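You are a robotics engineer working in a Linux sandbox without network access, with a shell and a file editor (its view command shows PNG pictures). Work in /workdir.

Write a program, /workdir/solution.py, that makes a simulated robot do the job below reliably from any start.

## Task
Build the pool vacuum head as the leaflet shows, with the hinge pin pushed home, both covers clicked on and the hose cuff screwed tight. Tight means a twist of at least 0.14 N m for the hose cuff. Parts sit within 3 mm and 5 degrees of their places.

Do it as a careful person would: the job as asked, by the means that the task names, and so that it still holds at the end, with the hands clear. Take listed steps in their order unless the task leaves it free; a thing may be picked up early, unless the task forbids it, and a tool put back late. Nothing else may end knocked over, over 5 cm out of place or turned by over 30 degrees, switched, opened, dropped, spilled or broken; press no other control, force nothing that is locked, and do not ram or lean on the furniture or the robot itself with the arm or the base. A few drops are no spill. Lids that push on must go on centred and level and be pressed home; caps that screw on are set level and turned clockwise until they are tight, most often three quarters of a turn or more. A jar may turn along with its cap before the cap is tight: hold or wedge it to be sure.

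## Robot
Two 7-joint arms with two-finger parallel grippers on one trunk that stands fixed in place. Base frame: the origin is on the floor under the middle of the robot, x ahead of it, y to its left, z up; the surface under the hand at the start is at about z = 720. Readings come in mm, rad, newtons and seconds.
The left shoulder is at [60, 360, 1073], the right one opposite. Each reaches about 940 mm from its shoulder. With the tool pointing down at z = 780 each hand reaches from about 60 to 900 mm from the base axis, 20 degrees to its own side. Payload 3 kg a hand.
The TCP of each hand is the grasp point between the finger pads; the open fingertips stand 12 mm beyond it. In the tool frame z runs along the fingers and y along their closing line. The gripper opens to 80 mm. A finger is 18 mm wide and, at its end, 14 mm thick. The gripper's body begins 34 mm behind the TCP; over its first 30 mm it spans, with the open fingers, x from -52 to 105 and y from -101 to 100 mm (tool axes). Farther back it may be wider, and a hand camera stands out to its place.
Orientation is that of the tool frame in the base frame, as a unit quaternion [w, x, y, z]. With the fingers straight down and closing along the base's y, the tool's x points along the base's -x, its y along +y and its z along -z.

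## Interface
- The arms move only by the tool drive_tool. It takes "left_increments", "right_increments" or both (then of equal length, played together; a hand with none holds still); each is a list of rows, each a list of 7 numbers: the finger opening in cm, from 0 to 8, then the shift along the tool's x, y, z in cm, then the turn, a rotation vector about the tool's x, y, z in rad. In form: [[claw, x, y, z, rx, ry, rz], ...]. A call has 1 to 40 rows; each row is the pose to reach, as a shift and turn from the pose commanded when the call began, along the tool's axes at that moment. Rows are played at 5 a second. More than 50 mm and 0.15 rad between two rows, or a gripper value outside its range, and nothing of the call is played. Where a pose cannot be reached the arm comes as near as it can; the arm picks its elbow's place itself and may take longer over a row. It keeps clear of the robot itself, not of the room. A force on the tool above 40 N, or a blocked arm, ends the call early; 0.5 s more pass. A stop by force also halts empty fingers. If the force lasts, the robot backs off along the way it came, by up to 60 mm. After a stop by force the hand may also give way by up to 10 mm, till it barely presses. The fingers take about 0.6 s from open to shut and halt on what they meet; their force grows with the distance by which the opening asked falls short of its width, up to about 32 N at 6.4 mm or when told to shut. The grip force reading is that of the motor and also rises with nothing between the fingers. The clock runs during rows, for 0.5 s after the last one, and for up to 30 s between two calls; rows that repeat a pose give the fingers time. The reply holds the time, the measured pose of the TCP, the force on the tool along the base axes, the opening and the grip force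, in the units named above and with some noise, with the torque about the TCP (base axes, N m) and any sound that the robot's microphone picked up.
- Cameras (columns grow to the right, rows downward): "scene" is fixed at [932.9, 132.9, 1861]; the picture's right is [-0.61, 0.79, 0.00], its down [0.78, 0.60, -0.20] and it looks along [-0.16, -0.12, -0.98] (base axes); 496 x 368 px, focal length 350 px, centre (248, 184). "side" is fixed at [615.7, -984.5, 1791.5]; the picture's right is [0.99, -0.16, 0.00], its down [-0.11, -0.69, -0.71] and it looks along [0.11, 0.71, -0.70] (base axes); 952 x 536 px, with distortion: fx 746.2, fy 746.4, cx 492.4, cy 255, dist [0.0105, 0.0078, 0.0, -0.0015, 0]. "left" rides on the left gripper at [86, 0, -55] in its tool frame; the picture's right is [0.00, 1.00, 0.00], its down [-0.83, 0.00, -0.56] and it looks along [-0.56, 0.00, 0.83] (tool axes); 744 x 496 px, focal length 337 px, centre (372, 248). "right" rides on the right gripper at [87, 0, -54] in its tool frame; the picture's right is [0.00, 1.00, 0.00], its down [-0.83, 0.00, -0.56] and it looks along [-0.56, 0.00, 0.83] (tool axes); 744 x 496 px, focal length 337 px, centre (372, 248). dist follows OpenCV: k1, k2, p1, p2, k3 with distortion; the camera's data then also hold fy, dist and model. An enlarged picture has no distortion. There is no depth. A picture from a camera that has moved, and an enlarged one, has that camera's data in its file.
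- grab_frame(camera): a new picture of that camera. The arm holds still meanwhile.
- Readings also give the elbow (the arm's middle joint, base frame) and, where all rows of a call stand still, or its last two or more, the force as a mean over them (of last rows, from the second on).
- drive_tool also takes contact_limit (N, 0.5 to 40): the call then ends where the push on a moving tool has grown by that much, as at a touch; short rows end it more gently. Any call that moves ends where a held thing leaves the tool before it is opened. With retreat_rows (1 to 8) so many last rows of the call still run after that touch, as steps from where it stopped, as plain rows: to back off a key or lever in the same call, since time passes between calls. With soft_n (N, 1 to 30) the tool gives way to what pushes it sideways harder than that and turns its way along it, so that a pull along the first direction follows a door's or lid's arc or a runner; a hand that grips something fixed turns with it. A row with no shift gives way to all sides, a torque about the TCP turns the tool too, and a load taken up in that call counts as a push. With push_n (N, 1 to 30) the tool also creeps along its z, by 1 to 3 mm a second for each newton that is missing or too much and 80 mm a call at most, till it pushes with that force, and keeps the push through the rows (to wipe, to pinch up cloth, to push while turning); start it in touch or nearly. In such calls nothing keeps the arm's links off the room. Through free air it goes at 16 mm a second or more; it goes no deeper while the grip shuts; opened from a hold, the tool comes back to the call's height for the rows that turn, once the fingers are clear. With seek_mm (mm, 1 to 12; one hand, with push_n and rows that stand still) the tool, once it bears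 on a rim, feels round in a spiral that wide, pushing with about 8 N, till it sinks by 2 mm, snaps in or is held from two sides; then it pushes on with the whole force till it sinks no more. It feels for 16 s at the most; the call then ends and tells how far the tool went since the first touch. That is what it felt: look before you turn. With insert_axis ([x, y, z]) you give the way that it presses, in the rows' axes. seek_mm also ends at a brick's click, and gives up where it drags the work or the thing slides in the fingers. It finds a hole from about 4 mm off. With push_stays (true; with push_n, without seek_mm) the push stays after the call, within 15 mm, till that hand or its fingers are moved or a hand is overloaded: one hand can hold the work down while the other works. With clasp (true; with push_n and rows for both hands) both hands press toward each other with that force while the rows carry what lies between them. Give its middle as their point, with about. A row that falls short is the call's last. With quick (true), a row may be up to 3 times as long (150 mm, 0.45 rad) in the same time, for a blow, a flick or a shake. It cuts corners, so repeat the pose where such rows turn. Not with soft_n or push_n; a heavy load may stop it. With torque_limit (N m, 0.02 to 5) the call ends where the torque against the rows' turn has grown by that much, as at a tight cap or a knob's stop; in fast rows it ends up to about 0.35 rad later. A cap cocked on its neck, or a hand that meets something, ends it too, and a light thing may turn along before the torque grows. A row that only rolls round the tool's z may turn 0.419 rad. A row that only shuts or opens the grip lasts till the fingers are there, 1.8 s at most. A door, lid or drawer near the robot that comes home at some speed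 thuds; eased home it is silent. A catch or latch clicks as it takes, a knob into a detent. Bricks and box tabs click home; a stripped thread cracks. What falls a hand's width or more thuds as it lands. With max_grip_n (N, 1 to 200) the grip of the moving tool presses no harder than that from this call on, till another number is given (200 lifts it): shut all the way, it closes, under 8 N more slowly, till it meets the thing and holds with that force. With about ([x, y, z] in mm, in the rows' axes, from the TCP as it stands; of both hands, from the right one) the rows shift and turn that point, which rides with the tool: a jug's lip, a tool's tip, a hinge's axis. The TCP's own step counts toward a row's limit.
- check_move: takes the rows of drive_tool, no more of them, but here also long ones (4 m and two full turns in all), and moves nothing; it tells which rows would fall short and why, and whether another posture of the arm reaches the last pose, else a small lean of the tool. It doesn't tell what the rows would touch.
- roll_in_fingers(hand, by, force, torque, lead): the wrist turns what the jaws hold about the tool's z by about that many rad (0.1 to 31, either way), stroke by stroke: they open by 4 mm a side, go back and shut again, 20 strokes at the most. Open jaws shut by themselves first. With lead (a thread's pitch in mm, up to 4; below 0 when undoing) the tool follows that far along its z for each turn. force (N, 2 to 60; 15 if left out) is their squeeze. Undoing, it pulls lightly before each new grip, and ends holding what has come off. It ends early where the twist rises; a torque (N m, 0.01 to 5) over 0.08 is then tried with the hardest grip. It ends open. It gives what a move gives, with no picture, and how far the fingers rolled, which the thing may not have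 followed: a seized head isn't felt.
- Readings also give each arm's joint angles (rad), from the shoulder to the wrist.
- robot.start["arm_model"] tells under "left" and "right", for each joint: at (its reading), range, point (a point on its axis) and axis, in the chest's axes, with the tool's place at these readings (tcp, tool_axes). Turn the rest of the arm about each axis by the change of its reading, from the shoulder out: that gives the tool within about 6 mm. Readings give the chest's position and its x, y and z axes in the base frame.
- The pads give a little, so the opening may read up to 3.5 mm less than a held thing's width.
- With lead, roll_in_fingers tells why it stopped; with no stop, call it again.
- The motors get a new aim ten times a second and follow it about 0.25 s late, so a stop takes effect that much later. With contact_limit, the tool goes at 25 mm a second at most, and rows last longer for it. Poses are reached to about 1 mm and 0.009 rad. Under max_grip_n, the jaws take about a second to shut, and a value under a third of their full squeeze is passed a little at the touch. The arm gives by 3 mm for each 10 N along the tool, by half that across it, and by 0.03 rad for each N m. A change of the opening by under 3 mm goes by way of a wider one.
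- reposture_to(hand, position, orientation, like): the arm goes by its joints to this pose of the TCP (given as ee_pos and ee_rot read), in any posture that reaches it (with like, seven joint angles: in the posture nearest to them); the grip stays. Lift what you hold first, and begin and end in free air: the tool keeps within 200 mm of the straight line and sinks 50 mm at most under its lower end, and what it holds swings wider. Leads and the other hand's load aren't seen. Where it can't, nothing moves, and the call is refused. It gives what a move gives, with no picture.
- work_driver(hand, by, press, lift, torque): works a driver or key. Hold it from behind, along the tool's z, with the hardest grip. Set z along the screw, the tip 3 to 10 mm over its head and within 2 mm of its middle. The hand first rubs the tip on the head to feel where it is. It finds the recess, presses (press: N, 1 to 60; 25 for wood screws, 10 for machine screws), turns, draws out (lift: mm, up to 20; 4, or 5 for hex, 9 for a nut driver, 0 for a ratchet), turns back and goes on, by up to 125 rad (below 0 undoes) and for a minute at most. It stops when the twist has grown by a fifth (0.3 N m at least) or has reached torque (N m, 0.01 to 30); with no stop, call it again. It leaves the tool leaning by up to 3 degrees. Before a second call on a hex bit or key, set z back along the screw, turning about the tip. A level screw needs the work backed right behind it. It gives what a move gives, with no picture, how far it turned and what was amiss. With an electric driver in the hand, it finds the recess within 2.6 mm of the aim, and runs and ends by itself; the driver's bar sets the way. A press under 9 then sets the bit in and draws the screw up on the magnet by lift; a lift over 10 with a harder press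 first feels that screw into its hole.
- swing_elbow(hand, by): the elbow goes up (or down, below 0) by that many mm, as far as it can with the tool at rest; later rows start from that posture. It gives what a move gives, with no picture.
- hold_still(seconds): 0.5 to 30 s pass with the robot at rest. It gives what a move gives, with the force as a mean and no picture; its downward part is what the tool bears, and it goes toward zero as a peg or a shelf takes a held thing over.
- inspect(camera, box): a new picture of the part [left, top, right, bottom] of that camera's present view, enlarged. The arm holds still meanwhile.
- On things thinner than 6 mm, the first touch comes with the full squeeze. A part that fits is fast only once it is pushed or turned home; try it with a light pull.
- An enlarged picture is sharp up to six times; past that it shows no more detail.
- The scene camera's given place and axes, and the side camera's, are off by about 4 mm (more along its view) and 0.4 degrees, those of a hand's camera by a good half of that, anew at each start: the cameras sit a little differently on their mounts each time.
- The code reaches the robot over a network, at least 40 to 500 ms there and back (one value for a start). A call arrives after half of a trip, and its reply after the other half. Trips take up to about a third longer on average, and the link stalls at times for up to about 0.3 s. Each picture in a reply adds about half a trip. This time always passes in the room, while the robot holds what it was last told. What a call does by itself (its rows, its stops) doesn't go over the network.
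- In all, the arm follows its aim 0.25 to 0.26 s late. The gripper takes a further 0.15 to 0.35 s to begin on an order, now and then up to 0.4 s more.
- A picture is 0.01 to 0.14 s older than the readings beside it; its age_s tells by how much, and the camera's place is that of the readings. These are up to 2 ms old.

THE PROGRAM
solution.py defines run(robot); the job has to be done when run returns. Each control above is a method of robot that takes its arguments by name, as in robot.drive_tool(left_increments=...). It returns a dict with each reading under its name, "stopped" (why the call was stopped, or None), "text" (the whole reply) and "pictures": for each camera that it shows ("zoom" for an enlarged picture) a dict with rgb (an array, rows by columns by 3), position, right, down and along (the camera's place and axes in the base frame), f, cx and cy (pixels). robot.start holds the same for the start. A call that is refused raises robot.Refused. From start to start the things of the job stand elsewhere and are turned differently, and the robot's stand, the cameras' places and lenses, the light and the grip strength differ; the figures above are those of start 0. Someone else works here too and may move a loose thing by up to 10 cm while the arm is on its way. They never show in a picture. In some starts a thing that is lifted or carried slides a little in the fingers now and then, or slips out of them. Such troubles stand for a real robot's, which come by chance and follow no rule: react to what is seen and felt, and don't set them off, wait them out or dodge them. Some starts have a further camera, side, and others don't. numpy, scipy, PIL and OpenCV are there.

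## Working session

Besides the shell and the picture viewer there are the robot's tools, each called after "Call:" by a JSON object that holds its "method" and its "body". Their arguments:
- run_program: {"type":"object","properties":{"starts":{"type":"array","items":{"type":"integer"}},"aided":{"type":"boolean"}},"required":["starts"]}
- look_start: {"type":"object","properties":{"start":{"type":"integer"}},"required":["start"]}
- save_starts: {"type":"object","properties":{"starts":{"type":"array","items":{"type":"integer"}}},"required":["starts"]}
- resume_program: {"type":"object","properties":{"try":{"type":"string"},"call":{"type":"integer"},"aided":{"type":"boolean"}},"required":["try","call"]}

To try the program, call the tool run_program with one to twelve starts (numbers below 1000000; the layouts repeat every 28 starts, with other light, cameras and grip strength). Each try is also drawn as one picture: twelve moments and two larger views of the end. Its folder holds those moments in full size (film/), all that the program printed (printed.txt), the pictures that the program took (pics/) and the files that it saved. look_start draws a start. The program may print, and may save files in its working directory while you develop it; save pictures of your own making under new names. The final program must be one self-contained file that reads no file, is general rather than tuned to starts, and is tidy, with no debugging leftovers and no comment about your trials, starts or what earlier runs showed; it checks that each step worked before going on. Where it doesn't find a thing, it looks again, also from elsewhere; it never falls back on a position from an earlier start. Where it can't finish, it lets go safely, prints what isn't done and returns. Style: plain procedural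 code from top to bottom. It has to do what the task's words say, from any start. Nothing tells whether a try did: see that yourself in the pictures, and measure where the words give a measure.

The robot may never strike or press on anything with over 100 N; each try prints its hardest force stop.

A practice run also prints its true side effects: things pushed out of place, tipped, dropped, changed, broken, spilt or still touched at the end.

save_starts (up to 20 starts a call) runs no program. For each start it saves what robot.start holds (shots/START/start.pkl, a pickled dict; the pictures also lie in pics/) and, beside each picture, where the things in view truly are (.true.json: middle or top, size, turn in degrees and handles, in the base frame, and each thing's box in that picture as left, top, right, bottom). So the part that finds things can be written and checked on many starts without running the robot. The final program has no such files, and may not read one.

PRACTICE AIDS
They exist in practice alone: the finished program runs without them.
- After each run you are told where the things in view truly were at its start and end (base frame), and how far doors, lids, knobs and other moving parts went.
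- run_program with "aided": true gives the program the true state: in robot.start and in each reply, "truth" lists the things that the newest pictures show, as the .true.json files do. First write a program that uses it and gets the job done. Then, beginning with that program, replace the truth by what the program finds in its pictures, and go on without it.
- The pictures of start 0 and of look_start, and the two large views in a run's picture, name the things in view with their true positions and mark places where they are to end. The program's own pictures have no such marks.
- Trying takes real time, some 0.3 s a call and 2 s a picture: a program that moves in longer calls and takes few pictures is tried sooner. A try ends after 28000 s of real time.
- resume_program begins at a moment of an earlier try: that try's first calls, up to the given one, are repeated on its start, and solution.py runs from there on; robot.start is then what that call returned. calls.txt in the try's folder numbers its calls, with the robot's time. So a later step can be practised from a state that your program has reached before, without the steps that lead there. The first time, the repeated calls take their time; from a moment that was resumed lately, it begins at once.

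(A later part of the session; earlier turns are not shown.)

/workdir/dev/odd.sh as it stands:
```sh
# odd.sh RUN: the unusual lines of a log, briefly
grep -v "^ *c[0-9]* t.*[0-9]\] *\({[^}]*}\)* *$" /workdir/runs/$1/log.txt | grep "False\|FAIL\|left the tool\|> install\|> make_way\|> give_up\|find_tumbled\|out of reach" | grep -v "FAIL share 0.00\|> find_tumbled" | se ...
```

Call:
{"method": "run_program", "body": {"starts": [2027,2028,2029,2030,2031,2032,2033,2034,2035,2036,2037,2038]}}

```text
start 2027: the program ran to its end; ended at 731 s after 382 calls; force stops 0; side effects: none; picture: runs/036_start2027/film.png
truly, at the start (base frame, mm): vacuum head plate middle [772.0, 46.0, 749.0], turned -85.0 degrees; pole handle middle [651.0, -157.0, 733.0], turned -98.0 degrees; hinge pin middle [599.0, -253.0, 730.0], turned -86.0 degrees; vacuum head wheel middle [873.0, -199.0, 748.0], turned -97.0 degrees; ballast weight middle [653.0, 471.0, 728.0], turned -59.0 degrees; vacuum head wheel middle [866.0, -259.0, 748.0], turned -97.0 degrees; ballast weight middle [631.0, 360.0, 728.0], turned -80.0 degrees; vacuum head wheel middle [856.0, -318.0, 748.0], turned -97.0 degrees; ballast weight middle [604.0, 312.0, 728.0], turned -77.0 degrees; vacuum head wheel middle [851.0, -378.0, 748.0], turned -97.0 degrees; ballast weight middle [683.0, 280.0, 728.0], turned -132.0 degrees; wheel cover middle [810.0, 436.0, 730.0], turned -82.0 degrees; wheel cover middle [846.0, 302.0, 730.0], turned -80.0 degrees; hose cuff middle [694.0, -236.0, 748.0], turned -97.0 degrees
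truly, at the end (base frame, mm): vacuum head plate middle [663.0, -11.0, 749.0], turned -92.0 degrees; pole handle middle [721.0, -12.0, 766.0], turned -91.0 degrees; hinge pin middle [663.0, -26.0, 765.0], turned -91.0 degrees; vacuum head wheel middle [605.0, -108.0, 743.0], turned -91.0 degrees; ballast weight middle [661.0, -80.0, 742.0], turned -91.0 degrees; vacuum head wheel middle [610.0, 91.0, 743.0], turned -92.0 degrees; ballast weight middle [666.0, 120.0, 742.0], turned -91.0 degrees; vacuum head wheel middle [715.0, -112.0, 743.0], turned -92.0 degrees; ballast weight middle [664.0, 58.0, 742.0], turned -92.0 degrees; vacuum head wheel middle [721.0, 88.0, 743.0], turned -92.0 degrees; ballast weight middle [659.0, -142.0, 742.0], turned -92.0 degrees; wheel cover middle [660.0, -111.0, 763.0], turned -92.0 degrees; wheel cover middle [666.0, 89.0, 763.0], turned -91.0 degrees; hose cuff middle [611.0, -9.0, 778.0], turned 97.0 degrees; slotted lateral middle [761.0, -552.0, 734.0], turned -87.0 degrees; slotted lateral middle [751.0, -618.0, 734.0], turned -92.0 degrees
pictures 117 calls 382 real 886 failed fits 0 {'drops': 0, 'surveys': 1, 'inspects': 2, 'installs': 15, 'aside': 0, 'pushes': 14, 'giveup': 0, 'short': 1, 'repost': 1, 'tumbled': 0}

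start 2028: the program ran to its end; ended at 714 s after 383 calls; force stops 0; side effects: none; picture: runs/036_start2028/film.png
truly, at the start (base frame, mm): vacuum head plate middle [749.0, 60.0, 749.0], turned -88.0 degrees; pole handle middle [652.0, -154.0, 733.0], turned -88.0 degrees; hinge pin middle [658.0, -306.0, 730.0], turned -67.0 degrees; vacuum head wheel middle [841.0, -212.0, 748.0], turned -71.0 degrees; ballast weight middle [682.0, 470.0, 728.0], turned -92.0 degrees; vacuum head wheel middle [861.0, -268.0, 748.0], turned -71.0 degrees; ballast weight middle [647.0, 402.0, 728.0], turned -120.0 degrees; vacuum head wheel middle [879.0, -326.0, 748.0], turned -71.0 degrees; ballast weight middle [634.0, 312.0, 728.0], turned -81.0 degrees; vacuum head wheel middle [901.0, -381.0, 748.0], turned -71.0 degrees; ballast weight middle [643.0, 260.0, 728.0], turned -102.0 degrees; wheel cover middle [828.0, 450.0, 730.0], turned -96.0 degrees; wheel cover middle [846.0, 311.0, 730.0], turned -95.0 degrees; hose cuff middle [712.0, -214.0, 748.0], turned -74.0 degrees; wheel rest middle [870.0, -297.0, 725.0], turned -71.0 degrees
truly, at the end (base frame, mm): vacuum head plate middle [654.0, -4.0, 749.0], turned -91.0 degrees; pole handle middle [712.0, -5.0, 766.0], turned -90.0 degrees; hinge pin middle [654.0, -20.0, 765.0], turned -90.0 degrees; vacuum head wheel middle [710.0, 96.0, 743.0], turned -91.0 degrees; ballast weight middle [655.0, 65.0, 742.0], turned -91.0 degrees; vacuum head wheel middle [707.0, -105.0, 743.0], turned -91.0 degrees; ballast weight middle [652.0, -135.0, 742.0], turned -90.0 degrees; vacuum head wheel middle [601.0, 97.0, 743.0], turned -91.0 degrees; ballast weight middle [653.0, -73.0, 742.0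], turned -90.0 degrees; vacuum head wheel middle [597.0, -102.0, 743.0], turned -91.0 degrees; ballast weight middle [656.0, 127.0, 742.0], turned -91.0 degrees; wheel cover middle [652.0, -104.0, 763.0], turned -91.0 degrees; wheel cover middle [655.0, 96.0, 763.0], turned -91.0 degrees; hose cuff middle [602.0, -3.0, 778.0], turned 120.0 degrees; slotted lateral middle [761.0, -552.0, 734.0], turned -87.0 degrees; slotted lateral middle [751.0, -618.0, 734.0], turned -92.0 degrees
pictures 119 calls 383 real 852 failed fits 4 {'drops': 0, 'surveys': 2, 'inspects': 3, 'installs': 15, 'aside': 0, 'pushes': 13, 'giveup': 0, 'short': 1, 'repost': 2, 'tumbled': 1}

start 2029: the program ran to its end; ended at 707 s after 361 calls; force stops 0; side effects: none; picture: runs/036_start2029/film.png
truly, at the start (base frame, mm): vacuum head plate middle [794.0, 43.0, 749.0], turned -77.0 degrees; pole handle middle [719.0, -212.0, 733.0], turned -90.0 degrees; hinge pin middle [614.0, -274.0, 730.0], turned -106.0 degrees; vacuum head wheel middle [908.0, -192.0, 748.0], turned -107.0 degrees; ballast weight middle [640.0, 477.0, 728.0], turned -93.0 degrees; vacuum head wheel middle [891.0, -249.0, 748.0], turned -107.0 degrees; ballast weight middle [659.0, 363.0, 728.0], turned -87.0 degrees; vacuum head wheel middle [871.0, -306.0, 748.0], turned -107.0 degrees; ballast weight middle [679.0, 301.0, 728.0], turned -86.0 degrees; vacuum head wheel middle [856.0, -364.0, 748.0], turned -107.0 degrees; ballast weight middle [619.0, 239.0, 728.0], turned -114.0 degrees; wheel cover middle [833.0, 442.0, 730.0], turned -104.0 degrees; wheel cover middle [845.0, 302.0, 730.0], turned -90.0 degrees; hose cuff middle [740.0, -316.0, 748.0], turned -91.0 degrees
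truly, at the end (base frame, mm): vacuum head plate middle [661.0, -15.0, 749.0], turned -92.0 degrees; pole handle middle [719.0, -16.0, 766.0], turned -92.0 degrees; hinge pin middle [660.0, -30.0, 765.0], turned -92.0 degrees; vacuum head wheel middle [602.0, -113.0, 743.0], turned -92.0 degrees; ballast weight middle [656.0, -146.0, 742.0], turned -92.0 degrees; vacuum head wheel middle [609.0, 87.0, 743.0], turned -92.0 degrees; ballast weight middle [664.0, 116.0, 742.0], turned -92.0 degrees; vacuum head wheel middle [713.0, -116.0, 743.0], turned -93.0 degrees; ballast weight middle [658.0, -84.0, 742.0], turned -92.0 degrees; vacuum head wheel middle [719.0, 83.0, 743.0], turned -92.0 degrees; ballast weight middle [662.0, 54.0, 742.0], turned -92.0 degrees; wheel cover middle [657.0, -114.0, 763.0], turned -92.0 degrees; wheel cover middle [664.0, 85.0, 763.0], turned -92.0 degrees; hose cuff middle [609.0, -13.0, 778.0], turned 118.0 degrees; slotted lateral middle [761.0, -552.0, 734.0], turned -87.0 degrees; slotted lateral middle [751.0, -618.0, 734.0], turned -92.0 degrees
pictures 109 calls 361 real 860 failed fits 0 {'drops': 0, 'surveys': 1, 'inspects': 2, 'installs': 14, 'aside': 0, 'pushes': 13, 'giveup': 0, 'short': 0, 'repost': 0, 'tumbled': 0}

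start 2030: the program ran to its end; ended at 746 s after 382 calls; force stops 0; side effects: none; picture: runs/036_start2030/film.png
truly, at the start (base frame, mm): vacuum head plate middle [801.0, 50.0, 749.0], turned -97.0 degrees; pole handle middle [692.0, -164.0, 733.0], turned -74.0 degrees; hinge pin middle [586.0, -208.0, 730.0], turned -92.0 degrees; vacuum head wheel middle [815.0, -195.0, 748.0], turned -65.0 degrees; ballast weight middle [652.0, 472.0, 728.0], turned -97.0 degrees; vacuum head wheel middle [841.0, -249.0, 748.0], turned -65.0 degrees; ballast weight middle [684.0, 379.0, 728.0], turned -83.0 degrees; vacuum head wheel middle [864.0, -304.0, 748.0], turned -65.0 degrees; ballast weight middle [622.0, 208.0, 728.0], turned -104.0 degrees; vacuum head wheel middle [892.0, -357.0, 748.0], turned -65.0 degrees; ballast weight middle [644.0, 314.0, 728.0], turned -92.0 degrees; wheel cover middle [827.0, 445.0, 730.0], turned -80.0 degrees; wheel cover middle [856.0, 308.0, 730.0], turned -92.0 degrees; hose cuff middle [709.0, -254.0, 748.0], turned -74.0 degrees; wheel rest middle [853.0, -277.0, 725.0], turned -65.0 degrees; slotted lateral middle [761.0, -552.0, 734.0], turned -87.0 degrees
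truly, at the end (base frame, mm): vacuum head plate middle [648.0, -21.0, 749.0], turned -95.0 degrees; pole handle middle [707.0, -25.0, 766.0], turned -94.0 degrees; hinge pin middle [647.0, -35.0, 765.0], turned -95.0 degrees; vacuum head wheel middle [711.0, 75.0, 743.0], turned -95.0 degrees; ballast weight middle [638.0, -152.0, 742.0], turned -95.0 degrees; vacuum head wheel middle [695.0, -125.0, 743.0], turned -95.0 degrees; ballast weight middle [643.0, -91.0, 742.0], turned -95.0 degrees; vacuum head wheel middle [601.0, 82.0, 743.0], turned -95.0 degrees; ballast weight middle [653.0, 47.0, 742.0], turned -95.0 degrees; vacuum head wheel middle [585.0, -117.0, 743.0], turned -95.0 degrees; ballast weight middle [659.0, 110.0, 742.0], turned -94.0 degrees; wheel cover middle [640.0, -121.0, 763.0], turned -94.0 degrees; wheel cover middle [656.0, 79.0, 763.0], turned -95.0 degrees; hose cuff middle [596.0, -17.0, 778.0], turned 131.0 degrees; slotted lateral middle [761.0, -552.0, 734.0], turned -87.0 degrees; slotted lateral middle [751.0, -618.0, 734.0], turned -92.0 degrees
pictures 116 calls 382 real 911 failed fits 0 {'drops': 0, 'surveys': 1, 'inspects': 2, 'installs': 14, 'aside': 0, 'pushes': 15, 'giveup': 0, 'short': 2, 'repost': 1, 'tumbled': 0}

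start 2031: the program ran to its end; ended at 770 s after 397 calls; force stops 0; side effects: none; picture: runs/036_start2031/film.png
truly, at the start (base frame, mm): vacuum head plate middle [737.0, 30.0, 749.0], turned -92.0 degrees; pole handle middle [711.0, -186.0, 733.0], turned -112.0 degrees; hinge pin middle [617.0, -287.0, 730.0], turned -69.0 degrees; vacuum head wheel middle [855.0, -185.0, 748.0], turned -89.0 degrees; ballast weight middle [661.0, 447.0, 728.0], turned -82.0 degrees; vacuum head wheel middle [856.0, -245.0, 748.0], turned -89.0 degrees; ballast weight middle [675.0, 359.0, 728.0], turned -88.0 degrees; vacuum head wheel middle [855.0, -305.0, 748.0], turned -89.0 degrees; ballast weight middle [637.0, 306.0, 728.0], turned -89.0 degrees; vacuum head wheel middle [859.0, -365.0, 748.0], turned -89.0 degrees; ballast weight middle [663.0, 261.0, 728.0], turned -73.0 degrees; wheel cover middle [812.0, 418.0, 730.0], turned -97.0 degrees; wheel cover middle [823.0, 255.0, 730.0], turned -93.0 degrees; hose cuff middle [696.0, -324.0, 748.0], turned -74.0 degrees
truly, at the end (base frame, mm): vacuum head plate middle [658.0, -6.0, 749.0], turned -91.0 degrees; pole handle middle [716.0, -7.0, 766.0], turned -91.0 degrees; hinge pin middle [658.0, -21.0, 766.0], turned -90.0 degrees; vacuum head wheel middle [601.0, -105.0, 743.0], turned -91.0 degrees; ballast weight middle [656.0, -137.0, 742.0], turned -91.0 degrees; vacuum head wheel middle [605.0, 96.0, 743.0], turned -91.0 degrees; ballast weight middle [659.0, 63.0, 742.0], turned -90.0 degrees; vacuum head wheel middle [714.0, 94.0, 743.0], turned -91.0 degrees; ballast weight middle [661.0, 125.0, 742.0], turned -91.0 degrees; vacuum head wheel middle [711.0, -107.0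, 743.0], turned -91.0 degrees; ballast weight middle [657.0, -75.0, 742.0], turned -91.0 degrees; wheel cover middle [657.0, -106.0, 763.0], turned -91.0 degrees; wheel cover middle [660.0, 94.0, 763.0], turned -91.0 degrees; hose cuff middle [606.0, -6.0, 778.0], turned 135.0 degrees; slotted lateral middle [761.0, -552.0, 734.0], turned -87.0 degrees; slotted lateral middle [751.0, -618.0, 734.0], turned -92.0 degrees
pictures 124 calls 397 real 899 failed fits 4 {'drops': 0, 'surveys': 2, 'inspects': 3, 'installs': 15, 'aside': 0, 'pushes': 15, 'giveup': 0, 'short': 1, 'repost': 2, 'tumbled': 1}

start 2032: the program ran to its end; ended at 717 s after 384 calls; force stops 0; side effects: none; picture: runs/036_start2032/film.png
truly, at the start (base frame, mm): vacuum head plate middle [756.0, 45.0, 749.0], turned -103.0 degrees; pole handle middle [689.0, -181.0, 733.0], turned -80.0 degrees; hinge pin middle [620.0, -282.0, 730.0], turned -99.0 degrees; vacuum head wheel middle [930.0, -188.0, 748.0], turned -115.0 degrees; ballast weight middle [669.0, 487.0, 728.0], turned -121.0 degrees; vacuum head wheel middle [904.0, -243.0, 748.0], turned -115.0 degrees; ballast weight middle [646.0, 373.0, 728.0], turned -124.0 degrees; vacuum head wheel middle [877.0, -296.0, 748.0], turned -115.0 degrees; ballast weight middle [621.0, 305.0, 728.0], turned -83.0 degrees; vacuum head wheel middle [853.0, -351.0, 748.0], turned -115.0 degrees; ballast weight middle [681.0, 259.0, 728.0], turned -105.0 degrees; wheel cover middle [835.0, 452.0, 730.0], turned -83.0 degrees; wheel cover middle [828.0, 298.0, 730.0], turned -82.0 degrees; hose cuff middle [765.0, -286.0, 748.0], turned -97.0 degrees; wheel rest middle [891.0, -269.0, 725.0], turned -115.0 degrees
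truly, at the end (base frame, mm): vacuum head plate middle [665.0, -12.0, 749.0], turned -90.0 degrees; pole handle middle [723.0, -11.0, 766.0], turned -90.0 degrees; hinge pin middle [665.0, -26.0, 766.0], turned -90.0 degrees; vacuum head wheel middle [609.0, -111.0, 743.0], turned 90.0 degrees; ballast weight middle [664.0, -143.0, 742.0], turned -90.0 degrees; vacuum head wheel middle [611.0, 89.0, 743.0], turned -90.0 degrees; ballast weight middle [664.0, 57.0, 742.0], turned -90.0 degrees; vacuum head wheel middle [719.0, -112.0, 743.0], turned 90.0 degrees; ballast weight middle [664.0, -81.0, 742.0], turned -90.0 degrees; vacuum head wheel middle [720.0, 89.0, 743.0], turned -90.0 degrees; ballast weight middle [665.0, 119.0, 742.0], turned -90.0 degrees; wheel cover middle [665.0, 88.0, 763.0], turned -90.0 degrees; wheel cover middle [664.0, -112.0, 763.0], turned -90.0 degrees; hose cuff middle [613.0, -12.0, 778.0], turned 114.0 degrees; slotted lateral middle [761.0, -552.0, 734.0], turned -87.0 degrees; slotted lateral middle [751.0, -618.0, 734.0], turned -92.0 degrees
pictures 116 calls 384 real 884 failed fits 0 {'drops': 0, 'surveys': 1, 'inspects': 2, 'installs': 15, 'aside': 1, 'pushes': 14, 'giveup': 0, 'short': 1, 'repost': 0, 'tumbled': 1}

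start 2033: the program ran to its end; ended at 755 s after 395 calls; force stops 0; side effects: none; picture: runs/036_start2033/film.png
truly, at the start (base frame, mm): vacuum head plate middle [804.0, 26.0, 749.0], turned -90.0 degrees; pole handle middle [641.0, -179.0, 733.0], turned -89.0 degrees; hinge pin middle [608.0, -315.0, 730.0], turned -71.0 degrees; vacuum head wheel middle [836.0, -202.0, 748.0], turned -99.0 degrees; ballast weight middle [674.0, 479.0, 728.0], turned -97.0 degrees; vacuum head wheel middle [826.0, -262.0, 748.0], turned -99.0 degrees; ballast weight middle [629.0, 418.0, 728.0], turned -112.0 degrees; vacuum head wheel middle [814.0, -320.0, 748.0], turned -99.0 degrees; ballast weight middle [682.0, 334.0, 728.0], turned -71.0 degrees; vacuum head wheel middle [806.0, -380.0, 748.0], turned -99.0 degrees; ballast weight middle [648.0, 257.0, 728.0], turned -66.0 degrees; wheel cover middle [849.0, 453.0, 730.0], turned -91.0 degrees; wheel cover middle [829.0, 334.0, 730.0], turned -87.0 degrees; hose cuff middle [715.0, -255.0, 748.0], turned -71.0 degrees; wheel rest middle [820.0, -291.0, 725.0], turned -99.0 degrees
truly, at the end (base frame, mm): vacuum head plate middle [662.0, -11.0, 749.0], turned -91.0 degrees; pole handle middle [720.0, -12.0, 766.0], turned -91.0 degrees; hinge pin middle [662.0, -26.0, 765.0], turned -90.0 degrees; vacuum head wheel middle [605.0, -111.0, 743.0], turned -91.0 degrees; ballast weight middle [664.0, 58.0, 742.0], turned -91.0 degrees; vacuum head wheel middle [608.0, 88.0, 743.0], turned -91.0 degrees; ballast weight middle [660.0, -143.0, 742.0], turned -91.0 degrees; vacuum head wheel middle [716.0, -113.0, 743.0], turned -91.0 degrees; ballast weight middle [664.0, 120.0, 742.0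], turned -91.0 degrees; vacuum head wheel middle [718.0, 88.0, 743.0], turned -91.0 degrees; ballast weight middle [661.0, -81.0, 742.0], turned -91.0 degrees; wheel cover middle [664.0, 89.0, 763.0], turned -91.0 degrees; wheel cover middle [660.0, -111.0, 763.0], turned -91.0 degrees; hose cuff middle [610.0, -10.0, 778.0], turned 123.0 degrees; slotted lateral middle [761.0, -552.0, 734.0], turned -87.0 degrees; slotted lateral middle [751.0, -618.0, 734.0], turned -92.0 degrees
pictures 121 calls 395 real 904 failed fits 4 {'drops': 0, 'surveys': 2, 'inspects': 3, 'installs': 15, 'aside': 0, 'pushes': 13, 'giveup': 1, 'short': 1, 'repost': 1, 'tumbled': 1}

start 2034: the program ran to its end; ended at 685 s after 372 calls; force stops 0; side effects: none; picture: runs/036_start2034/film.png
truly, at the start (base frame, mm): vacuum head plate middle [760.0, 64.0, 749.0], turned -82.0 degrees; pole handle middle [652.0, -194.0, 733.0], turned -98.0 degrees; hinge pin middle [648.0, -308.0, 730.0], turned -77.0 degrees; vacuum head wheel middle [828.0, -145.0, 748.0], turned -84.0 degrees; ballast weight middle [627.0, 474.0, 728.0], turned -111.0 degrees; vacuum head wheel middle [834.0, -205.0, 748.0], turned -84.0 degrees; ballast weight middle [625.0, 418.0, 728.0], turned -80.0 degrees; vacuum head wheel middle [837.0, -265.0, 748.0], turned -84.0 degrees; ballast weight middle [625.0, 362.0, 728.0], turned -68.0 degrees; vacuum head wheel middle [846.0, -324.0, 748.0], turned -84.0 degrees; ballast weight middle [653.0, 289.0, 728.0], turned -102.0 degrees; wheel cover middle [862.0, 432.0, 730.0], turned -87.0 degrees; wheel cover middle [835.0, 298.0, 730.0], turned -83.0 degrees; hose cuff middle [727.0, -271.0, 748.0], turned -63.0 degrees; wheel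 rest middle [836.0, -235.0, 725.0], turned -84.0 degrees; slotted lateral middle [761.0, -552.0, 734.0], turned -87.0 degrees
truly, at the end (base frame, mm): vacuum head plate middle [657.0, -15.0, 749.0], turned -91.0 degrees; pole handle middle [716.0, -16.0, 766.0], turned -91.0 degrees; hinge pin middle [657.0, -29.0, 766.0], turned -90.0 degrees; vacuum head wheel middle [601.0, -114.0, 743.0], turned -91.0 degrees; ballast weight middle [655.0, -146.0, 742.0], turned -91.0 degrees; vacuum head wheel middle [604.0, 86.0, 743.0], turned -91.0 degrees; ballast weight middle [660.0, 116.0, 742.0], turned -92.0 degrees; vacuum head wheel middle [710.0, -115.0, 743.0], turned -92.0 degrees; ballast weight middle [656.0, -84.0, 742.0], turned -91.0 degrees; vacuum head wheel middle [714.0, 85.0, 743.0], turned -91.0 degrees; ballast weight middle [658.0, 54.0, 742.0], turned -91.0 degrees; wheel cover middle [659.0, 85.0, 763.0], turned -91.0 degrees; wheel cover middle [656.0, -115.0, 763.0], turned -91.0 degrees; hose cuff middle [605.0, -14.0, 778.0], turned 147.0 degrees; slotted lateral middle [761.0, -552.0, 734.0], turned -87.0 degrees; slotted lateral middle [751.0, -618.0, 734.0], turned -92.0 degrees
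pictures 114 calls 372 real 867 failed fits 0 {'drops': 0, 'surveys': 1, 'inspects': 2, 'installs': 14, 'aside': 0, 'pushes': 14, 'giveup': 0, 'short': 0, 'repost': 0, 'tumbled': 0}

start 2035: the program ran to its end; ended at 905 s after 458 calls; force stops 0; side effects: none; picture: runs/036_start2035/film.png
truly, at the start (base frame, mm): vacuum head plate middle [805.0, 60.0, 749.0], turned -83.0 degrees; pole handle middle [655.0, -194.0, 733.0], turned -100.0 degrees; hinge pin middle [589.0, -307.0, 730.0], turned -88.0 degrees; vacuum head wheel middle [869.0, -196.0, 748.0], turned -99.0 degrees; ballast weight middle [755.0, 497.0, 728.0], turned -95.0 degrees; vacuum head wheel middle [860.0, -255.0, 748.0], turned -99.0 degrees; ballast weight middle [667.0, 418.0, 728.0], turned -83.0 degrees; vacuum head wheel middle [849.0, -314.0, 748.0], turned -99.0 degrees; ballast weight middle [604.0, 310.0, 728.0], turned -79.0 degrees; vacuum head wheel middle [842.0, -374.0, 748.0], turned -99.0 degrees; ballast weight middle [605.0, 164.0, 728.0], turned -92.0 degrees; wheel cover middle [818.0, 402.0, 730.0], turned -92.0 degrees; wheel cover middle [833.0, 288.0, 730.0], turned -91.0 degrees; hose cuff middle [746.0, -295.0, 748.0], turned -67.0 degrees; slotted lateral middle [751.0, -618.0, 734.0], turned -92.0 degrees; slotted lateral middle [766.0, -691.0, 734.0], turned -89.0 degrees
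truly, at the end (base frame, mm): vacuum head plate middle [665.0, -39.0, 749.0], turned -86.0 degrees; pole handle middle [723.0, -36.0, 766.0], turned -86.0 degrees; hinge pin middle [666.0, -55.0, 765.0], turned -86.0 degrees; vacuum head wheel middle [616.0, -142.0, 743.0], turned -86.0 degrees; ballast weight middle [660.0, 29.0, 742.0], turned -86.0 degrees; vacuum head wheel middle [603.0, 56.0, 743.0], turned -87.0 degrees; ballast weight middle [670.0, -108.0, 742.0], turned -86.0 degrees; vacuum head wheel middle [726.0, -134.0, 743.0], turned -86.0 degrees; ballast weight middle [656.0, 91.0, 742.0], turned -86.0 degrees; vacuum head wheel middle [713.0, 65.0, 743.0], turned -86.0 degrees; ballast weight middle [673.0, -170.0, 742.0], turned 94.0 degrees; wheel cover middle [671.0, -139.0, 763.0], turned -86.0 degrees; wheel cover middle [658.0, 60.0, 763.0], turned -86.0 degrees; hose cuff middle [613.0, -43.0, 778.0], turned 148.0 degrees; slotted lateral middle [761.0, -552.0, 734.0], turned -87.0 degrees; slotted lateral middle [751.0, -618.0, 734.0], turned -92.0 degrees
pictures 144 calls 458 real 1044 failed fits 1 {'drops': 0, 'surveys': 2, 'inspects': 3, 'installs': 15, 'aside': 0, 'pushes': 23, 'giveup': 1, 'short': 2, 'repost': 3, 'tumbled': 1}

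start 2036: the program ran to its end; ended at 826 s after 414 calls; force stops 0; side effects: none; picture: runs/036_start2036/film.png
truly, at the start (base frame, mm): vacuum head plate middle [815.0, 28.0, 749.0], turned -92.0 degrees; pole handle middle [683.0, -165.0, 733.0], turned -94.0 degrees; hinge pin middle [626.0, -238.0, 730.0], turned -93.0 degrees; vacuum head wheel middle [839.0, -202.0, 748.0], turned -89.0 degrees; ballast weight middle [611.0, 444.0, 728.0], turned -93.0 degrees; vacuum head wheel middle [841.0, -262.0, 748.0], turned -89.0 degrees; ballast weight middle [656.0, 381.0, 728.0], turned -65.0 degrees; vacuum head wheel middle [840.0, -322.0, 748.0], turned -89.0 degrees; ballast weight middle [643.0, 308.0, 728.0], turned -111.0 degrees; vacuum head wheel middle [843.0, -382.0, 748.0], turned -89.0 degrees; ballast weight middle [667.0, 222.0, 728.0], turned -106.0 degrees; wheel cover middle [800.0, 416.0, 730.0], turned -100.0 degrees; wheel cover middle [857.0, 274.0, 730.0], turned -87.0 degrees; hose cuff middle [708.0, -306.0, 748.0], turned -122.0 degrees; wheel rest middle [840.0, -292.0, 725.0], turned -89.0 degrees; slotted lateral middle [761.0, -552.0, 734.0], turned -87.0 degrees
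truly, at the end (base frame, mm): vacuum head plate middle [660.0, -10.0, 749.0], turned -91.0 degrees; pole handle middle [719.0, -10.0, 766.0], turned -90.0 degrees; hinge pin middle [660.0, -25.0, 765.0], turned -91.0 degrees; vacuum head wheel middle [604.0, -111.0, 743.0], turned -91.0 degrees; ballast weight middle [660.0, -79.0, 742.0], turned -90.0 degrees; vacuum head wheel middle [606.0, 90.0, 743.0], turned -91.0 degrees; ballast weight middle [662.0, 120.0, 742.0], turned -90.0 degrees; vacuum head wheel middle [715.0, -110.0, 743.0], turned -90.0 degrees; ballast weight middle [658.0, -142.0, 742.0], turned -91.0 degrees; vacuum head wheel middle [716.0, 90.0, 743.0], turned -91.0 degrees; ballast weight middle [660.0, 58.0, 742.0], turned -91.0 degrees; wheel cover middle [659.0, -110.0, 763.0], turned -90.0 degrees; wheel cover middle [661.0, 90.0, 763.0], turned -91.0 degrees; hose cuff middle [608.0, -10.0, 778.0], turned 88.0 degrees; slotted lateral middle [761.0, -552.0, 734.0], turned -87.0 degrees; slotted lateral middle [751.0, -618.0, 734.0], turned -92.0 degrees
pictures 123 calls 414 real 940 failed fits 0 {'drops': 0, 'surveys': 1, 'inspects': 3, 'installs': 16, 'aside': 1, 'pushes': 14, 'giveup': 0, 'short': 2, 'repost': 0, 'tumbled': 1}

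start 2037: the program ran to its end; ended at 715 s after 380 calls; force stops 0; side effects: none; picture: runs/036_start2037/film.png
truly, at the start (base frame, mm): vacuum head plate middle [781.0, 58.0, 749.0], turned -73.0 degrees; pole handle middle [713.0, -188.0, 733.0], turned -105.0 degrees; hinge pin middle [679.0, -266.0, 730.0], turned -71.0 degrees; vacuum head wheel middle [844.0, -217.0, 748.0], turned -88.0 degrees; ballast weight middle [636.0, 454.0, 728.0], turned -63.0 degrees; vacuum head wheel middle [845.0, -277.0, 748.0], turned -88.0 degrees; ballast weight middle [643.0, 365.0, 728.0], turned -106.0 degrees; vacuum head wheel middle [845.0, -337.0, 748.0], turned -88.0 degrees; ballast weight middle [640.0, 305.0, 728.0], turned -102.0 degrees; vacuum head wheel middle [849.0, -397.0, 748.0], turned -88.0 degrees; ballast weight middle [650.0, 261.0, 728.0], turned -94.0 degrees; wheel cover middle [911.0, 423.0, 730.0], turned -79.0 degrees; wheel cover middle [815.0, 290.0, 730.0], turned -90.0 degrees; hose cuff middle [754.0, -309.0, 748.0], turned -99.0 degrees; slotted lateral middle [766.0, -691.0, 734.0], turned -89.0 degrees; slotted lateral middle [751.0, -618.0, 734.0], turned -92.0 degrees
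truly, at the end (base frame, mm): vacuum head plate middle [668.0, -14.0, 749.0], turned -90.0 degrees; pole handle middle [727.0, -14.0, 766.0], turned -90.0 degrees; hinge pin middle [668.0, -30.0, 765.0], turned -89.0 degrees; vacuum head wheel middle [612.0, -113.0, 743.0], turned -91.0 degrees; ballast weight middle [668.0, -83.0, 742.0], turned -90.0 degrees; vacuum head wheel middle [614.0, 86.0, 743.0], turned -89.0 degrees; ballast weight middle [668.0, -146.0, 742.0], turned -90.0 degrees; vacuum head wheel middle [723.0, -114.0, 743.0], turned -90.0 degrees; ballast weight middle [668.0, 117.0, 742.0], turned -90.0 degrees; vacuum head wheel middle [724.0, 85.0, 743.0], turned -91.0 degrees; ballast weight middle [669.0, 55.0, 742.0], turned -90.0 degrees; wheel cover middle [669.0, 86.0, 763.0], turned -90.0 degrees; wheel cover middle [668.0, -114.0, 763.0], turned -90.0 degrees; hose cuff middle [616.0, -13.0, 778.0], turned 111.0 degrees; slotted lateral middle [761.0, -552.0, 734.0], turned -87.0 degrees; slotted lateral middle [751.0, -618.0, 734.0], turned -92.0 degrees
pictures 114 calls 380 real 881 failed fits 0 {'drops': 0, 'surveys': 1, 'inspects': 2, 'installs': 15, 'aside': 1, 'pushes': 13, 'giveup': 0, 'short': 1, 'repost': 1, 'tumbled': 1}

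start 2038: the program ran to its end; ended at 942 s after 455 calls; force stops 0; side effects: none; picture: runs/036_start2038/film.png
truly, at the start (base frame, mm): vacuum head plate middle [747.0, 50.0, 749.0], turned -66.0 degrees; pole handle middle [696.0, -196.0, 733.0], turned -76.0 degrees; hinge pin middle [609.0, -318.0, 730.0], turned -84.0 degrees; vacuum head wheel middle [826.0, -193.0, 748.0], turned -81.0 degrees; ballast weight middle [624.0, 451.0, 728.0], turned -64.0 degrees; vacuum head wheel middle [836.0, -252.0, 748.0], turned -81.0 degrees; ballast weight middle [604.0, 360.0, 728.0], turned -98.0 degrees; vacuum head wheel middle [843.0, -312.0, 748.0], turned -81.0 degrees; ballast weight middle [651.0, 319.0, 728.0], turned -93.0 degrees; vacuum head wheel middle [855.0, -371.0, 748.0], turned -81.0 degrees; ballast weight middle [646.0, 261.0, 728.0], turned -93.0 degrees; wheel cover middle [869.0, 449.0, 730.0], turned -78.0 degrees; wheel cover middle [862.0, 315.0, 730.0], turned -93.0 degrees; hose cuff middle [698.0, -287.0, 748.0], turned -116.0 degrees; wheel rest middle [840.0, -282.0, 725.0], turned -81.0 degrees
truly, at the end (base frame, mm): vacuum head plate middle [662.0, -16.0, 749.0], turned -94.0 degrees; pole handle middle [720.0, -19.0, 766.0], turned -93.0 degrees; hinge pin middle [661.0, -30.0, 766.0], turned -94.0 degrees; vacuum head wheel middle [614.0, 88.0, 743.0], turned -94.0 degrees; ballast weight middle [658.0, -85.0, 742.0], turned -94.0 degrees; vacuum head wheel middle [711.0, -119.0, 743.0], turned -94.0 degrees; ballast weight middle [654.0, -146.0, 742.0], turned -94.0 degrees; vacuum head wheel middle [723.0, 80.0, 743.0], turned -94.0 degrees; ballast weight middle [667.0, 54.0, 742.0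], turned -94.0 degrees; vacuum head wheel middle [601.0, -111.0, 743.0], turned -94.0 degrees; ballast weight middle [671.0, 116.0, 742.0], turned -94.0 degrees; wheel cover middle [669.0, 84.0, 763.0], turned -93.0 degrees; wheel cover middle [656.0, -115.0, 763.0], turned -93.0 degrees; hose cuff middle [610.0, -12.0, 778.0], turned 89.0 degrees; slotted lateral middle [761.0, -552.0, 734.0], turned -87.0 degrees; slotted lateral middle [751.0, -618.0, 734.0], turned -92.0 degrees
pictures 141 calls 455 real 1044 failed fits 10 {'drops': 0, 'surveys': 3, 'inspects': 4, 'installs': 16, 'aside': 0, 'pushes': 17, 'giveup': 2, 'short': 0, 'repost': 3, 'tumbled': 2}
```

```bash
cd /workdir; for s in 2028 2031 2033 2035 2038; do echo "== $s"; sh dev/odd.sh 036_start$s 120; done
```

```text
== 2028
   c34 t89 r 15 [685.9, 27.7, 860.5] gap 79.9 F [0.3, 0.4, 0.2] Tz 0.02   ['right hand out of reach, approached as far as t
I 'weight', (0, -131, 22), 0
   p[58] weight table FAIL share 0.11/0.11* col 1.00
   < grasp False
   p[59] weight table FAIL share 0.01* col 1.00
   < find_tumbled True [61, 62, 63] 0.90/0.59/0.94*/0.58/0.48/0.54/0.90/0.60 [609.  455.  728.    0.2   0.  -26.3]  14s
== 2031
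   c34 t96 r 15 [692.7, 14.8, 857.3] gap 79.8 F [-0.8, 0.1, -0.3] Tz 0.01   ['right hand out of reach, approached as far as
I 'weight', (0, -131, 22), 0
   < push_in False
I 'weight', (0, -69, 22), 0
   < push_in False
I 'cover', (0, 100, 32.1), 0
   p[96] cover table FAIL share 0.22/0.23* col 0.36
   < grasp False
   p[97] cover table FAIL share 0.27* col 0.39
   p[98] cover table FAIL share 0.04* col 0.02
   < find_tumbled True [99, 100, 101] 0.82/0.82*/0.82/0.17 [823.  315.5 719.8   0.1  -0.   -5.7]  21s
== 2033
   c36 t98 r 15 [692.1, 12.7, 858.6] gap 80.2 F [0.2, -0.2, -0.1] Tz 0.0   ['right hand out of reach, approached as far as 
I 'pin', (0, -19, 46.2), 0
   < line_up False
   < put_in False
   > give_up 
   < find_tumbled True [27, 28, 29] 0.27/0.78/0.78*/0.38/0.78/0.37/0.28/0.45/0.25 [ 659.8  -23.8  751.6    0.3 -174.8  -34.
== 2035
   c23 t68 l 15 [754.5, 36.5, 870.6] gap 54.9 F [-0.5, 0.1, 0.0] Tz 0.01   ['left hand out of reach, approached as far as t
   c34 t96 r 15 [734.0, -15.4, 865.0] gap 80.0 F [-0.1, 0.0, -0.9] Tz 0.0   ['right hand out of reach, approached as far as
I 'weight', (0, -69, 22), 0
   < push_in False
   < push_in False
   < push_in False
   < push_in False
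   < push_in False
   < push_in False
   < put_in False
   > give_up 
   < find_tumbled True [80, 81, 82] 0.81/0.58/0.45/0.48/0.81*/0.80/0.55/0.41/0.39 [627.  309.  727.7  -1.   -0.2  11.9]  12
I 'weight', (0, -69, 22), 3
   < push_in False
I 'weight', (0, 69, 22), 0
   < push_in False
I 'weight', (0, 131, 22), 0
   < push_in False
I 'cuff', (-52, 0, 37.2), 0
   < push_in False
== 2038
I 'pin', (0, -19, 46.2), 0
   < push_in False
   < push_in False
   < put_in False
   > give_up 
   < find_tumbled True [30, 31, 32] 0.81*/0.80/0.79/0.40/0.41/0.29 [ 631.7 -327.2  730.5    1.    -4.     5.7]  16s
I 'pin', (0, -19, 46.2), 3
   < push_in False
   < push_in False
   < put_in False
   > give_up 
   < find_tumbled True [46, 47, 48] 0.83*/0.82/0.82/0.40/0.39/0.25 [ 628.7 -327.5  730.6    0.9    0.1    5.7]  13s
```

```bash
cd /workdir; cat dev/part.sh; W=190 sh dev/part.sh 036_start2038 "> install ('pin'" 0 60 1
```

```text
# part.sh RUN PATTERN FROM TO [nth]
L=/workdir/runs/$1/log.txt; n=$(grep -n "$2" $L | sed -n "${5:-1}p" | cut -d: -f1); sed -n "$((n+$3)),$((n+$4))p" $L | grep -v "plate table OK share 0.[6-9].\* " | sed 's/Tz [-0-9.]*//; s/ col / c/; s/{.contact_limit.: \([0-9]*\)}/L\1/; s/^ *//' | cut -c1-${W:-165}
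> install ('pin', (0, -19, 46.2), 0, 'real 234 s')
> grasp 
plan pin [ 612.  -321.8  730.7] right cost 6.1 grip [  0. -12.  -9.   0.   0. -90.]
c59 t152 r 17 [611.9, -338.3, 834.5] gap 34.6 F [-0.8, -0.2, -0.6]    
p[22] pin table OK share 0.73* c0.97 moved [-1.9  2.8 -0.   0.  -0.  -0.6]  
c61 t154 r 4 [610.7, -335.9, 761.8] gap 34.6 F [-0.4, 0.3, -0.2]    
p[23] pin table OK share 0.76* c0.95 moved [ 0.   0.7 -0.   0.  -0.  -0.3]  
c63 t156 r 3 [610.7, -335.7, 762.7] gap 34.6 F [-1.0, 0.4, 0.0]    
c64 t158 r 3 [611.3, -335.2, 738.9] gap 34.6 F [0.0, -0.1, -0.6]  L5  
c65 t160 r 4 [611.5, -335.6, 738.3] gap 19.4 F [-0.1, -1.5, -0.3]    
< grasp True
> put_in 
c66 t162 r 5 [610.6, -336.4, 754.8] gap 19.4 F [0.4, 0.0, -0.5]    
c67 t166 r 14 [663.0, -52.7, 796.9] gap 19.2 F [0.0, -0.1, 0.4]    
> line_up 
p[24] pin right OK share 0.72/0.82/0.83* c0.94 moved [ 0.3  2.2 -0.  -0.   0.   0.1]  
c69 t169 r 3 [663.8, -55.7, 774.5] gap 19.2 F [-1.6, 0.3, -0.4]  L4  
p[25] pin right OK share 0.79/0.89/0.89* c0.94 moved [0.3 0.3 1.4 0.1 0.  0.2]  
c71 t171 r 3 [663.5, -54.0, 772.2] gap 19.2 F [-0.1, 0.6, 0.3]  L4  
p[26] pin right OK share 0.81* c0.94 moved [ 0.3  0.6  0.8 -0.2  0.   0.1]  
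c73 t174 r 3 [663.6, -54.0, 773.3] gap 19.2 F [-1.0, 0.0, -0.1]  L4  
< line_up True
> push_in 
c74 t176 r 7 [662.5, -43.6, 772.7] gap 19.2 F [0.2, -1.5, 2.3]  L5  
p[27] pin right OK share 0.81* c0.95 moved [ 0.3  0.7  0.9 -0.3  0.   0.1]  
< push_in False
c76 t178 r 4 [663.8, -53.8, 772.4] gap 19.2 F [0.8, -0.3, 0.4]    
> line_up 
p[28] pin right OK share 0.79*/0.85/0.85 c0.96 moved [ 0.2  0.6  0.8 -0.2 -0.   0.1]  
c78 t181 r 3 [661.8, -52.3, 772.5] gap 19.2 F [0.0, 0.0, -0.9]  L4  
< line_up True
> push_in 
c79 t183 r 7 [662.3, -42.4, 772.7] gap 19.2 F [0.1, -1.9, 3.0]  L5  
p[29] pin right OK share 0.83* c0.94 moved [ 0.3  0.6  0.8 -0.3 -0.   0.1]  
< push_in False
c81 t185 r 4 [662.4, -52.8, 771.9] gap 19.2 F [0.4, -0.5, 0.0]    
< put_in False
> give_up 
> set_down 
c82 t187 r 5 [662.0, -52.3, 787.8] gap 19.2 F [0.2, 0.3, -0.3]    
c83 t191 r 14 [631.2, -339.3, 762.8] gap 19.2 F [0.0, 0.0, -1.0]    
c84 t193 r 3 [632.0, -338.9, 738.0] gap 19.2 F [0.6, -0.2, 0.7]  L4 STOP  the force on the tool changed by as muc 
c85 t195 r 4 [632.0, -338.9, 738.0] gap 34.2 F [-0.3, -0.6, -0.8]    
c86 t197 r 6 [631.4, -338.0, 783.1] gap 34.2 F [0.2, -0.3, 0.5]    
> find_tumbled pin [ 631.  -321.1  731.4]
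c87 t202 r 23 [631.5, -323.6, 852.2] gap 34.2 F [-0.2, -0.3, 0.1]    
c89 t206 r 13 [633.2, -322.7, 851.5] gap 34.2 F [0.2, 0.6, 0.6]    
c91 t210 r 13 [633.1, -320.2, 852.4] gap 34.2 F [0.0, -0.6, -0.1]    
< find_tumbled True [30, 31, 32] 0.81*/0.80/0.79/0.40/0.41/0.29 [ 631.7 -327.2  730.5    1.    -4.     5.7]  16s
< set_down None
> survey 
c93 t216 l 10 [640.2, 259.3, 1010.8] gap 80.0 F [0.8, 0.3, -0.4]    
c95 t220 r 17 [640.6, -258.6, 1010.1] gap 34.2 F [0.6, 0.4, 0.0]    
p[33] weight table OK share 0.92* c1.00 moved [-3.4 -0.5 -0.  -0.   0.   0.4]  
```

```bash
cd /workdir; W=190 sh dev/part.sh 036_start2035 "> install ('weight', (0, -69" 8 64 1
```

```text
c196 t412 l 3 [602.9, 313.1, 758.5] gap 70.1 F [0.2, -0.4, 0.9]    
c197 t414 l 3 [602.0, 313.2, 738.8] gap 70.1 F [0.6, 0.6, -0.6]  L5  
c198 t416 l 4 [602.0, 313.2, 739.0] gap 55.5 F [0.7, 0.4, -0.4]    
< grasp True
> put_in 
c199 t418 l 5 [601.3, 311.9, 754.7] gap 55.5 F [-0.3, 0.7, -1.2]    
c200 t422 l 18 [663.9, -110.3, 781.1] gap 55.5 F [0.5, -0.1, -0.2]    
> line_up 
p[65] weight left OK share 0.70/0.82* c1.00 moved [-0.5 -0.1  1.9  0.3  0.1 -0.1]  
c202 t425 l 3 [667.4, -104.7, 759.4] gap 55.5 F [0.0, 0.4, -1.7]  L4  
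p[66] weight left OK share 0.89* c1.00 moved [-0.8 -0.4 -0.8 -0.   0.  -0. ]  
c204 t427 l 3 [667.9, -105.7, 760.0] gap 55.5 F [-0.4, 1.3, -1.9]  L4  
p[67] weight left OK share 0.85* c1.00 moved [-0.8 -0.3 -0.9  0.   0.  -0. ]  
c206 t429 l 3 [666.5, -105.6, 760.4] gap 55.5 F [0.8, -0.2, -2.0]  L4  
< line_up True
> push_in 
c207 t431 l 5 [667.2, -105.9, 758.7] gap 55.5 F [0.4, 0.0, -1.8]  L4 STOP  the force on the tool changed by as muc 
p[68] weight left OK share 0.82* c1.00 moved [-0.8 -0.3 -0.7  0.  -0.   0. ]  
< push_in False
c209 t433 l 3 [667.6, -105.9, 760.2] gap 55.5 F [0.7, -0.2, -2.1]    
> line_up 
p[69] weight left OK share 0.74*/0.81/0.83 c1.00 moved [-0.4 -0.4 -0.8  0.   0.  -0. ]  
c211 t435 l 3 [666.6, -106.5, 760.7] gap 55.5 F [-0.4, -0.6, -1.3]  L4  
< line_up True
> push_in 
c212 t437 l 5 [666.8, -106.5, 759.2] gap 55.5 F [0.6, 0.5, 0.3]  L4 STOP  the force on the tool changed by as muc 
p[70] weight left OK share 0.86* c1.00 moved [-0.8 -0.3 -0.8  0.   0.   0. ]  
< push_in False
c214 t439 l 3 [665.2, -105.6, 760.4] gap 55.5 F [0.0, 0.7, -1.3]    
> line_up 
p[71] weight left OK share 0.89* c1.00 moved [-0.9 -0.3 -0.8  0.   0.   0. ]  
c216 t441 l 3 [665.2, -105.7, 760.0] gap 55.5 F [1.0, 0.3, -2.1]  L4  
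< line_up True
> push_in 
c217 t442 l 5 [665.6, -105.6, 759.1] gap 55.5 F [0.4, 0.2, 0.1]  L4 STOP  the force on the tool changed by as muc 
p[72] weight left OK share 0.89* c1.00 moved [-0.8 -0.4 -0.8 -0.   0.   0. ]  
< push_in False
c219 t444 l 3 [665.8, -104.8, 759.8] gap 55.5 F [0.5, 0.4, -1.7]    
> line_up 
p[73] weight left OK share 0.88* c1.00 moved [-0.9 -0.4 -0.8 -0.   0.  -0. ]  
c221 t447 l 3 [667.4, -106.1, 760.4] gap 55.5 F [0.4, -0.3, -1.9]  L4  
p[74] weight left OK share 0.82* c1.00 moved [-0.7 -0.4 -0.8  0.   0.  -0. ]  
c223 t449 l 3 [667.9, -106.7, 760.2] gap 55.5 F [-0.2, -1.3, -1.8]  L4  
< line_up True
> push_in 
c224 t450 l 5 [668.5, -108.4, 759.1] gap 55.5 F [-0.6, -0.4, -0.4]  L4 STOP  the force on the tool changed by as muc 
```

```bash
cd /workdir; cat dev/pinf.py; python dev/pinf.py 036; echo; python dev/pinf.py 032 | head -40; grep -n -A12 "> push_in" runs/036_start2038/log.txt | grep "plate" | head -12 | cut -c1-150
```

```text
import glob,re,sys
for f in sorted(sum([glob.glob('/workdir/runs/%s*/log.txt'%a) for a in sys.argv[1:]],[])):
    L=open(f).read().split('\n'); on=False; out=[]; inside=False
    for l in L:
        if "> install ('pin'" in l: on=True
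        if not on: continue
        if '> push_in' in l: inside=True; out.append('|')
        if '< push_in' in l: inside=False
        if inside and (m:=re.search(r'F \[(.*?)\]',l)): out.append('%5.1f'%float(m.group(1).split(',')[2])+('S' if 'STOP' in l else ''))
        if inside and (m:=re.search(r'plate table OK.*moved \[(.*?)\]',l)) and abs(float(m.group(1).split()[1]))>1.5: out.append('(slid %s)'%m.group(1).split()[1])
        if m:=re.search(r'pin plate OK.*place \[(.*?)\]',l): out.append('short %.1f'%(-19-float(m.group(1).split()[1]))); break
        if '< install' in l: break
    print(f[14:-8],' '.join(out))
036_start2027 |  -0.5   2.9  -0.4S short 10.7
036_start2028 |  -0.4   2.3  -0.4 short 0.3
036_start2029 |  -0.2   0.2   3.3 short -0.1
036_start2030 |  -1.5  -1.2 (slid 5.3) |   1.1   0.8   0.0 short 0.0
036_start2031 |  -0.4  -0.3   0.3 short 0.3
036_start2032 |   0.6   3.0   2.5 short -0.1
036_start2033 short 37.3
036_start2034 |   2.0 (slid 3.2) |   1.4 (slid 2.3)   3.1   1.7S short 7.9
036_start2035 |   2.5  -0.1   2.1 short 0.3
036_start2036 |   0.8   1.5   2.5 short 0.5
036_start2037 |  -0.4   0.6  -0.1 short 0.9
036_start2038 |   2.3 |   3.0

032_start2012 |   0.7  -0.2   0.0S short 3.4
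032_start2013 |   0.1   0.5S   0.6 short -0.1
032_start2014 |   0.7   1.4   0.0 short 1.8
032_start2015 |   1.7  -0.2   0.6S short 6.0
032_start2016 |  -0.4  -0.1   3.0 short -0.2
032_start2017 |   0.3  -1.1  -0.8S short 16.5
032_start2018 |   1.8   1.9S (slid 4.2) |   1.1   0.1 (slid 3.8)   2.6S short 15.5
032_start2019 |   0.7   2.2   2.3 short 0.7
032_start2020 |   1.7  -0.1S |   0.0   1.0  -0.1 short -0.2
032_start2021 |  -0.2  -0.1   2.6 short 0.0
032_start2022 |   0.6   1.0  -1.0 short 0.4
032_start2023 |   1.7   2.9 (slid 5.4) |   0.0  -0.6 (slid 4.3)
65-      p[20] plate table OK share 0.95* col 0.97 moved [-0.  -0.2  0.3 -0.  -0.   0. ]  
73-    p[21] plate table OK share 0.97* col 0.98 moved [-0.2  0.2 -0.2 -0.   0.  -0. ]  
74-    p[21] handle plate OK share 0.84* col 1.00 moved [-0.  -0.1 -0.   0.1 -0.1  0.1] place [-0.  -0.2 45.8] 
104-      p[27] plate table OK share 0.84* col 0.98 moved [-0.3  1.   0.  -0.  -0.  -0.1]  
109-      p[28] plate table OK share 0.78* col 0.97 moved [-0.4  0.1 -0.1  0.  -0.   0. ]  
115-      p[29] plate table OK share 0.84* col 0.98 moved [ 0.1  1.4  0.1 -0.   0.  -0. ]  
190-      p[42] plate table OK share 0.80* col 0.99 moved [-0.1  0.8  0.  -0.  -0.  -0. ]  
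195-      p[43] plate table OK share 0.75* col 0.99 moved [ 0.1  0.1  0.1  0.  -0.  -0. ]  
201-      p[44] plate table OK share 0.80* col 0.98 moved [ 0.1  1.4  0.1 -0.  -0.  -0. ]  
204-      p[45] plate table OK share 0.81* col 0.98 moved [ 0.5  5.3  0.1 -0.  -0.   0. ]  
279-      p[58] plate table OK share 0.79* col 0.98 moved [-0.2  0.6 -0.1 -0.  -0.  -0. ]  
282-      p[59] plate table OK share 0.80* col 0.98 moved [-1.   1.1  0.1 -0.  -0.  -0.1]  
```

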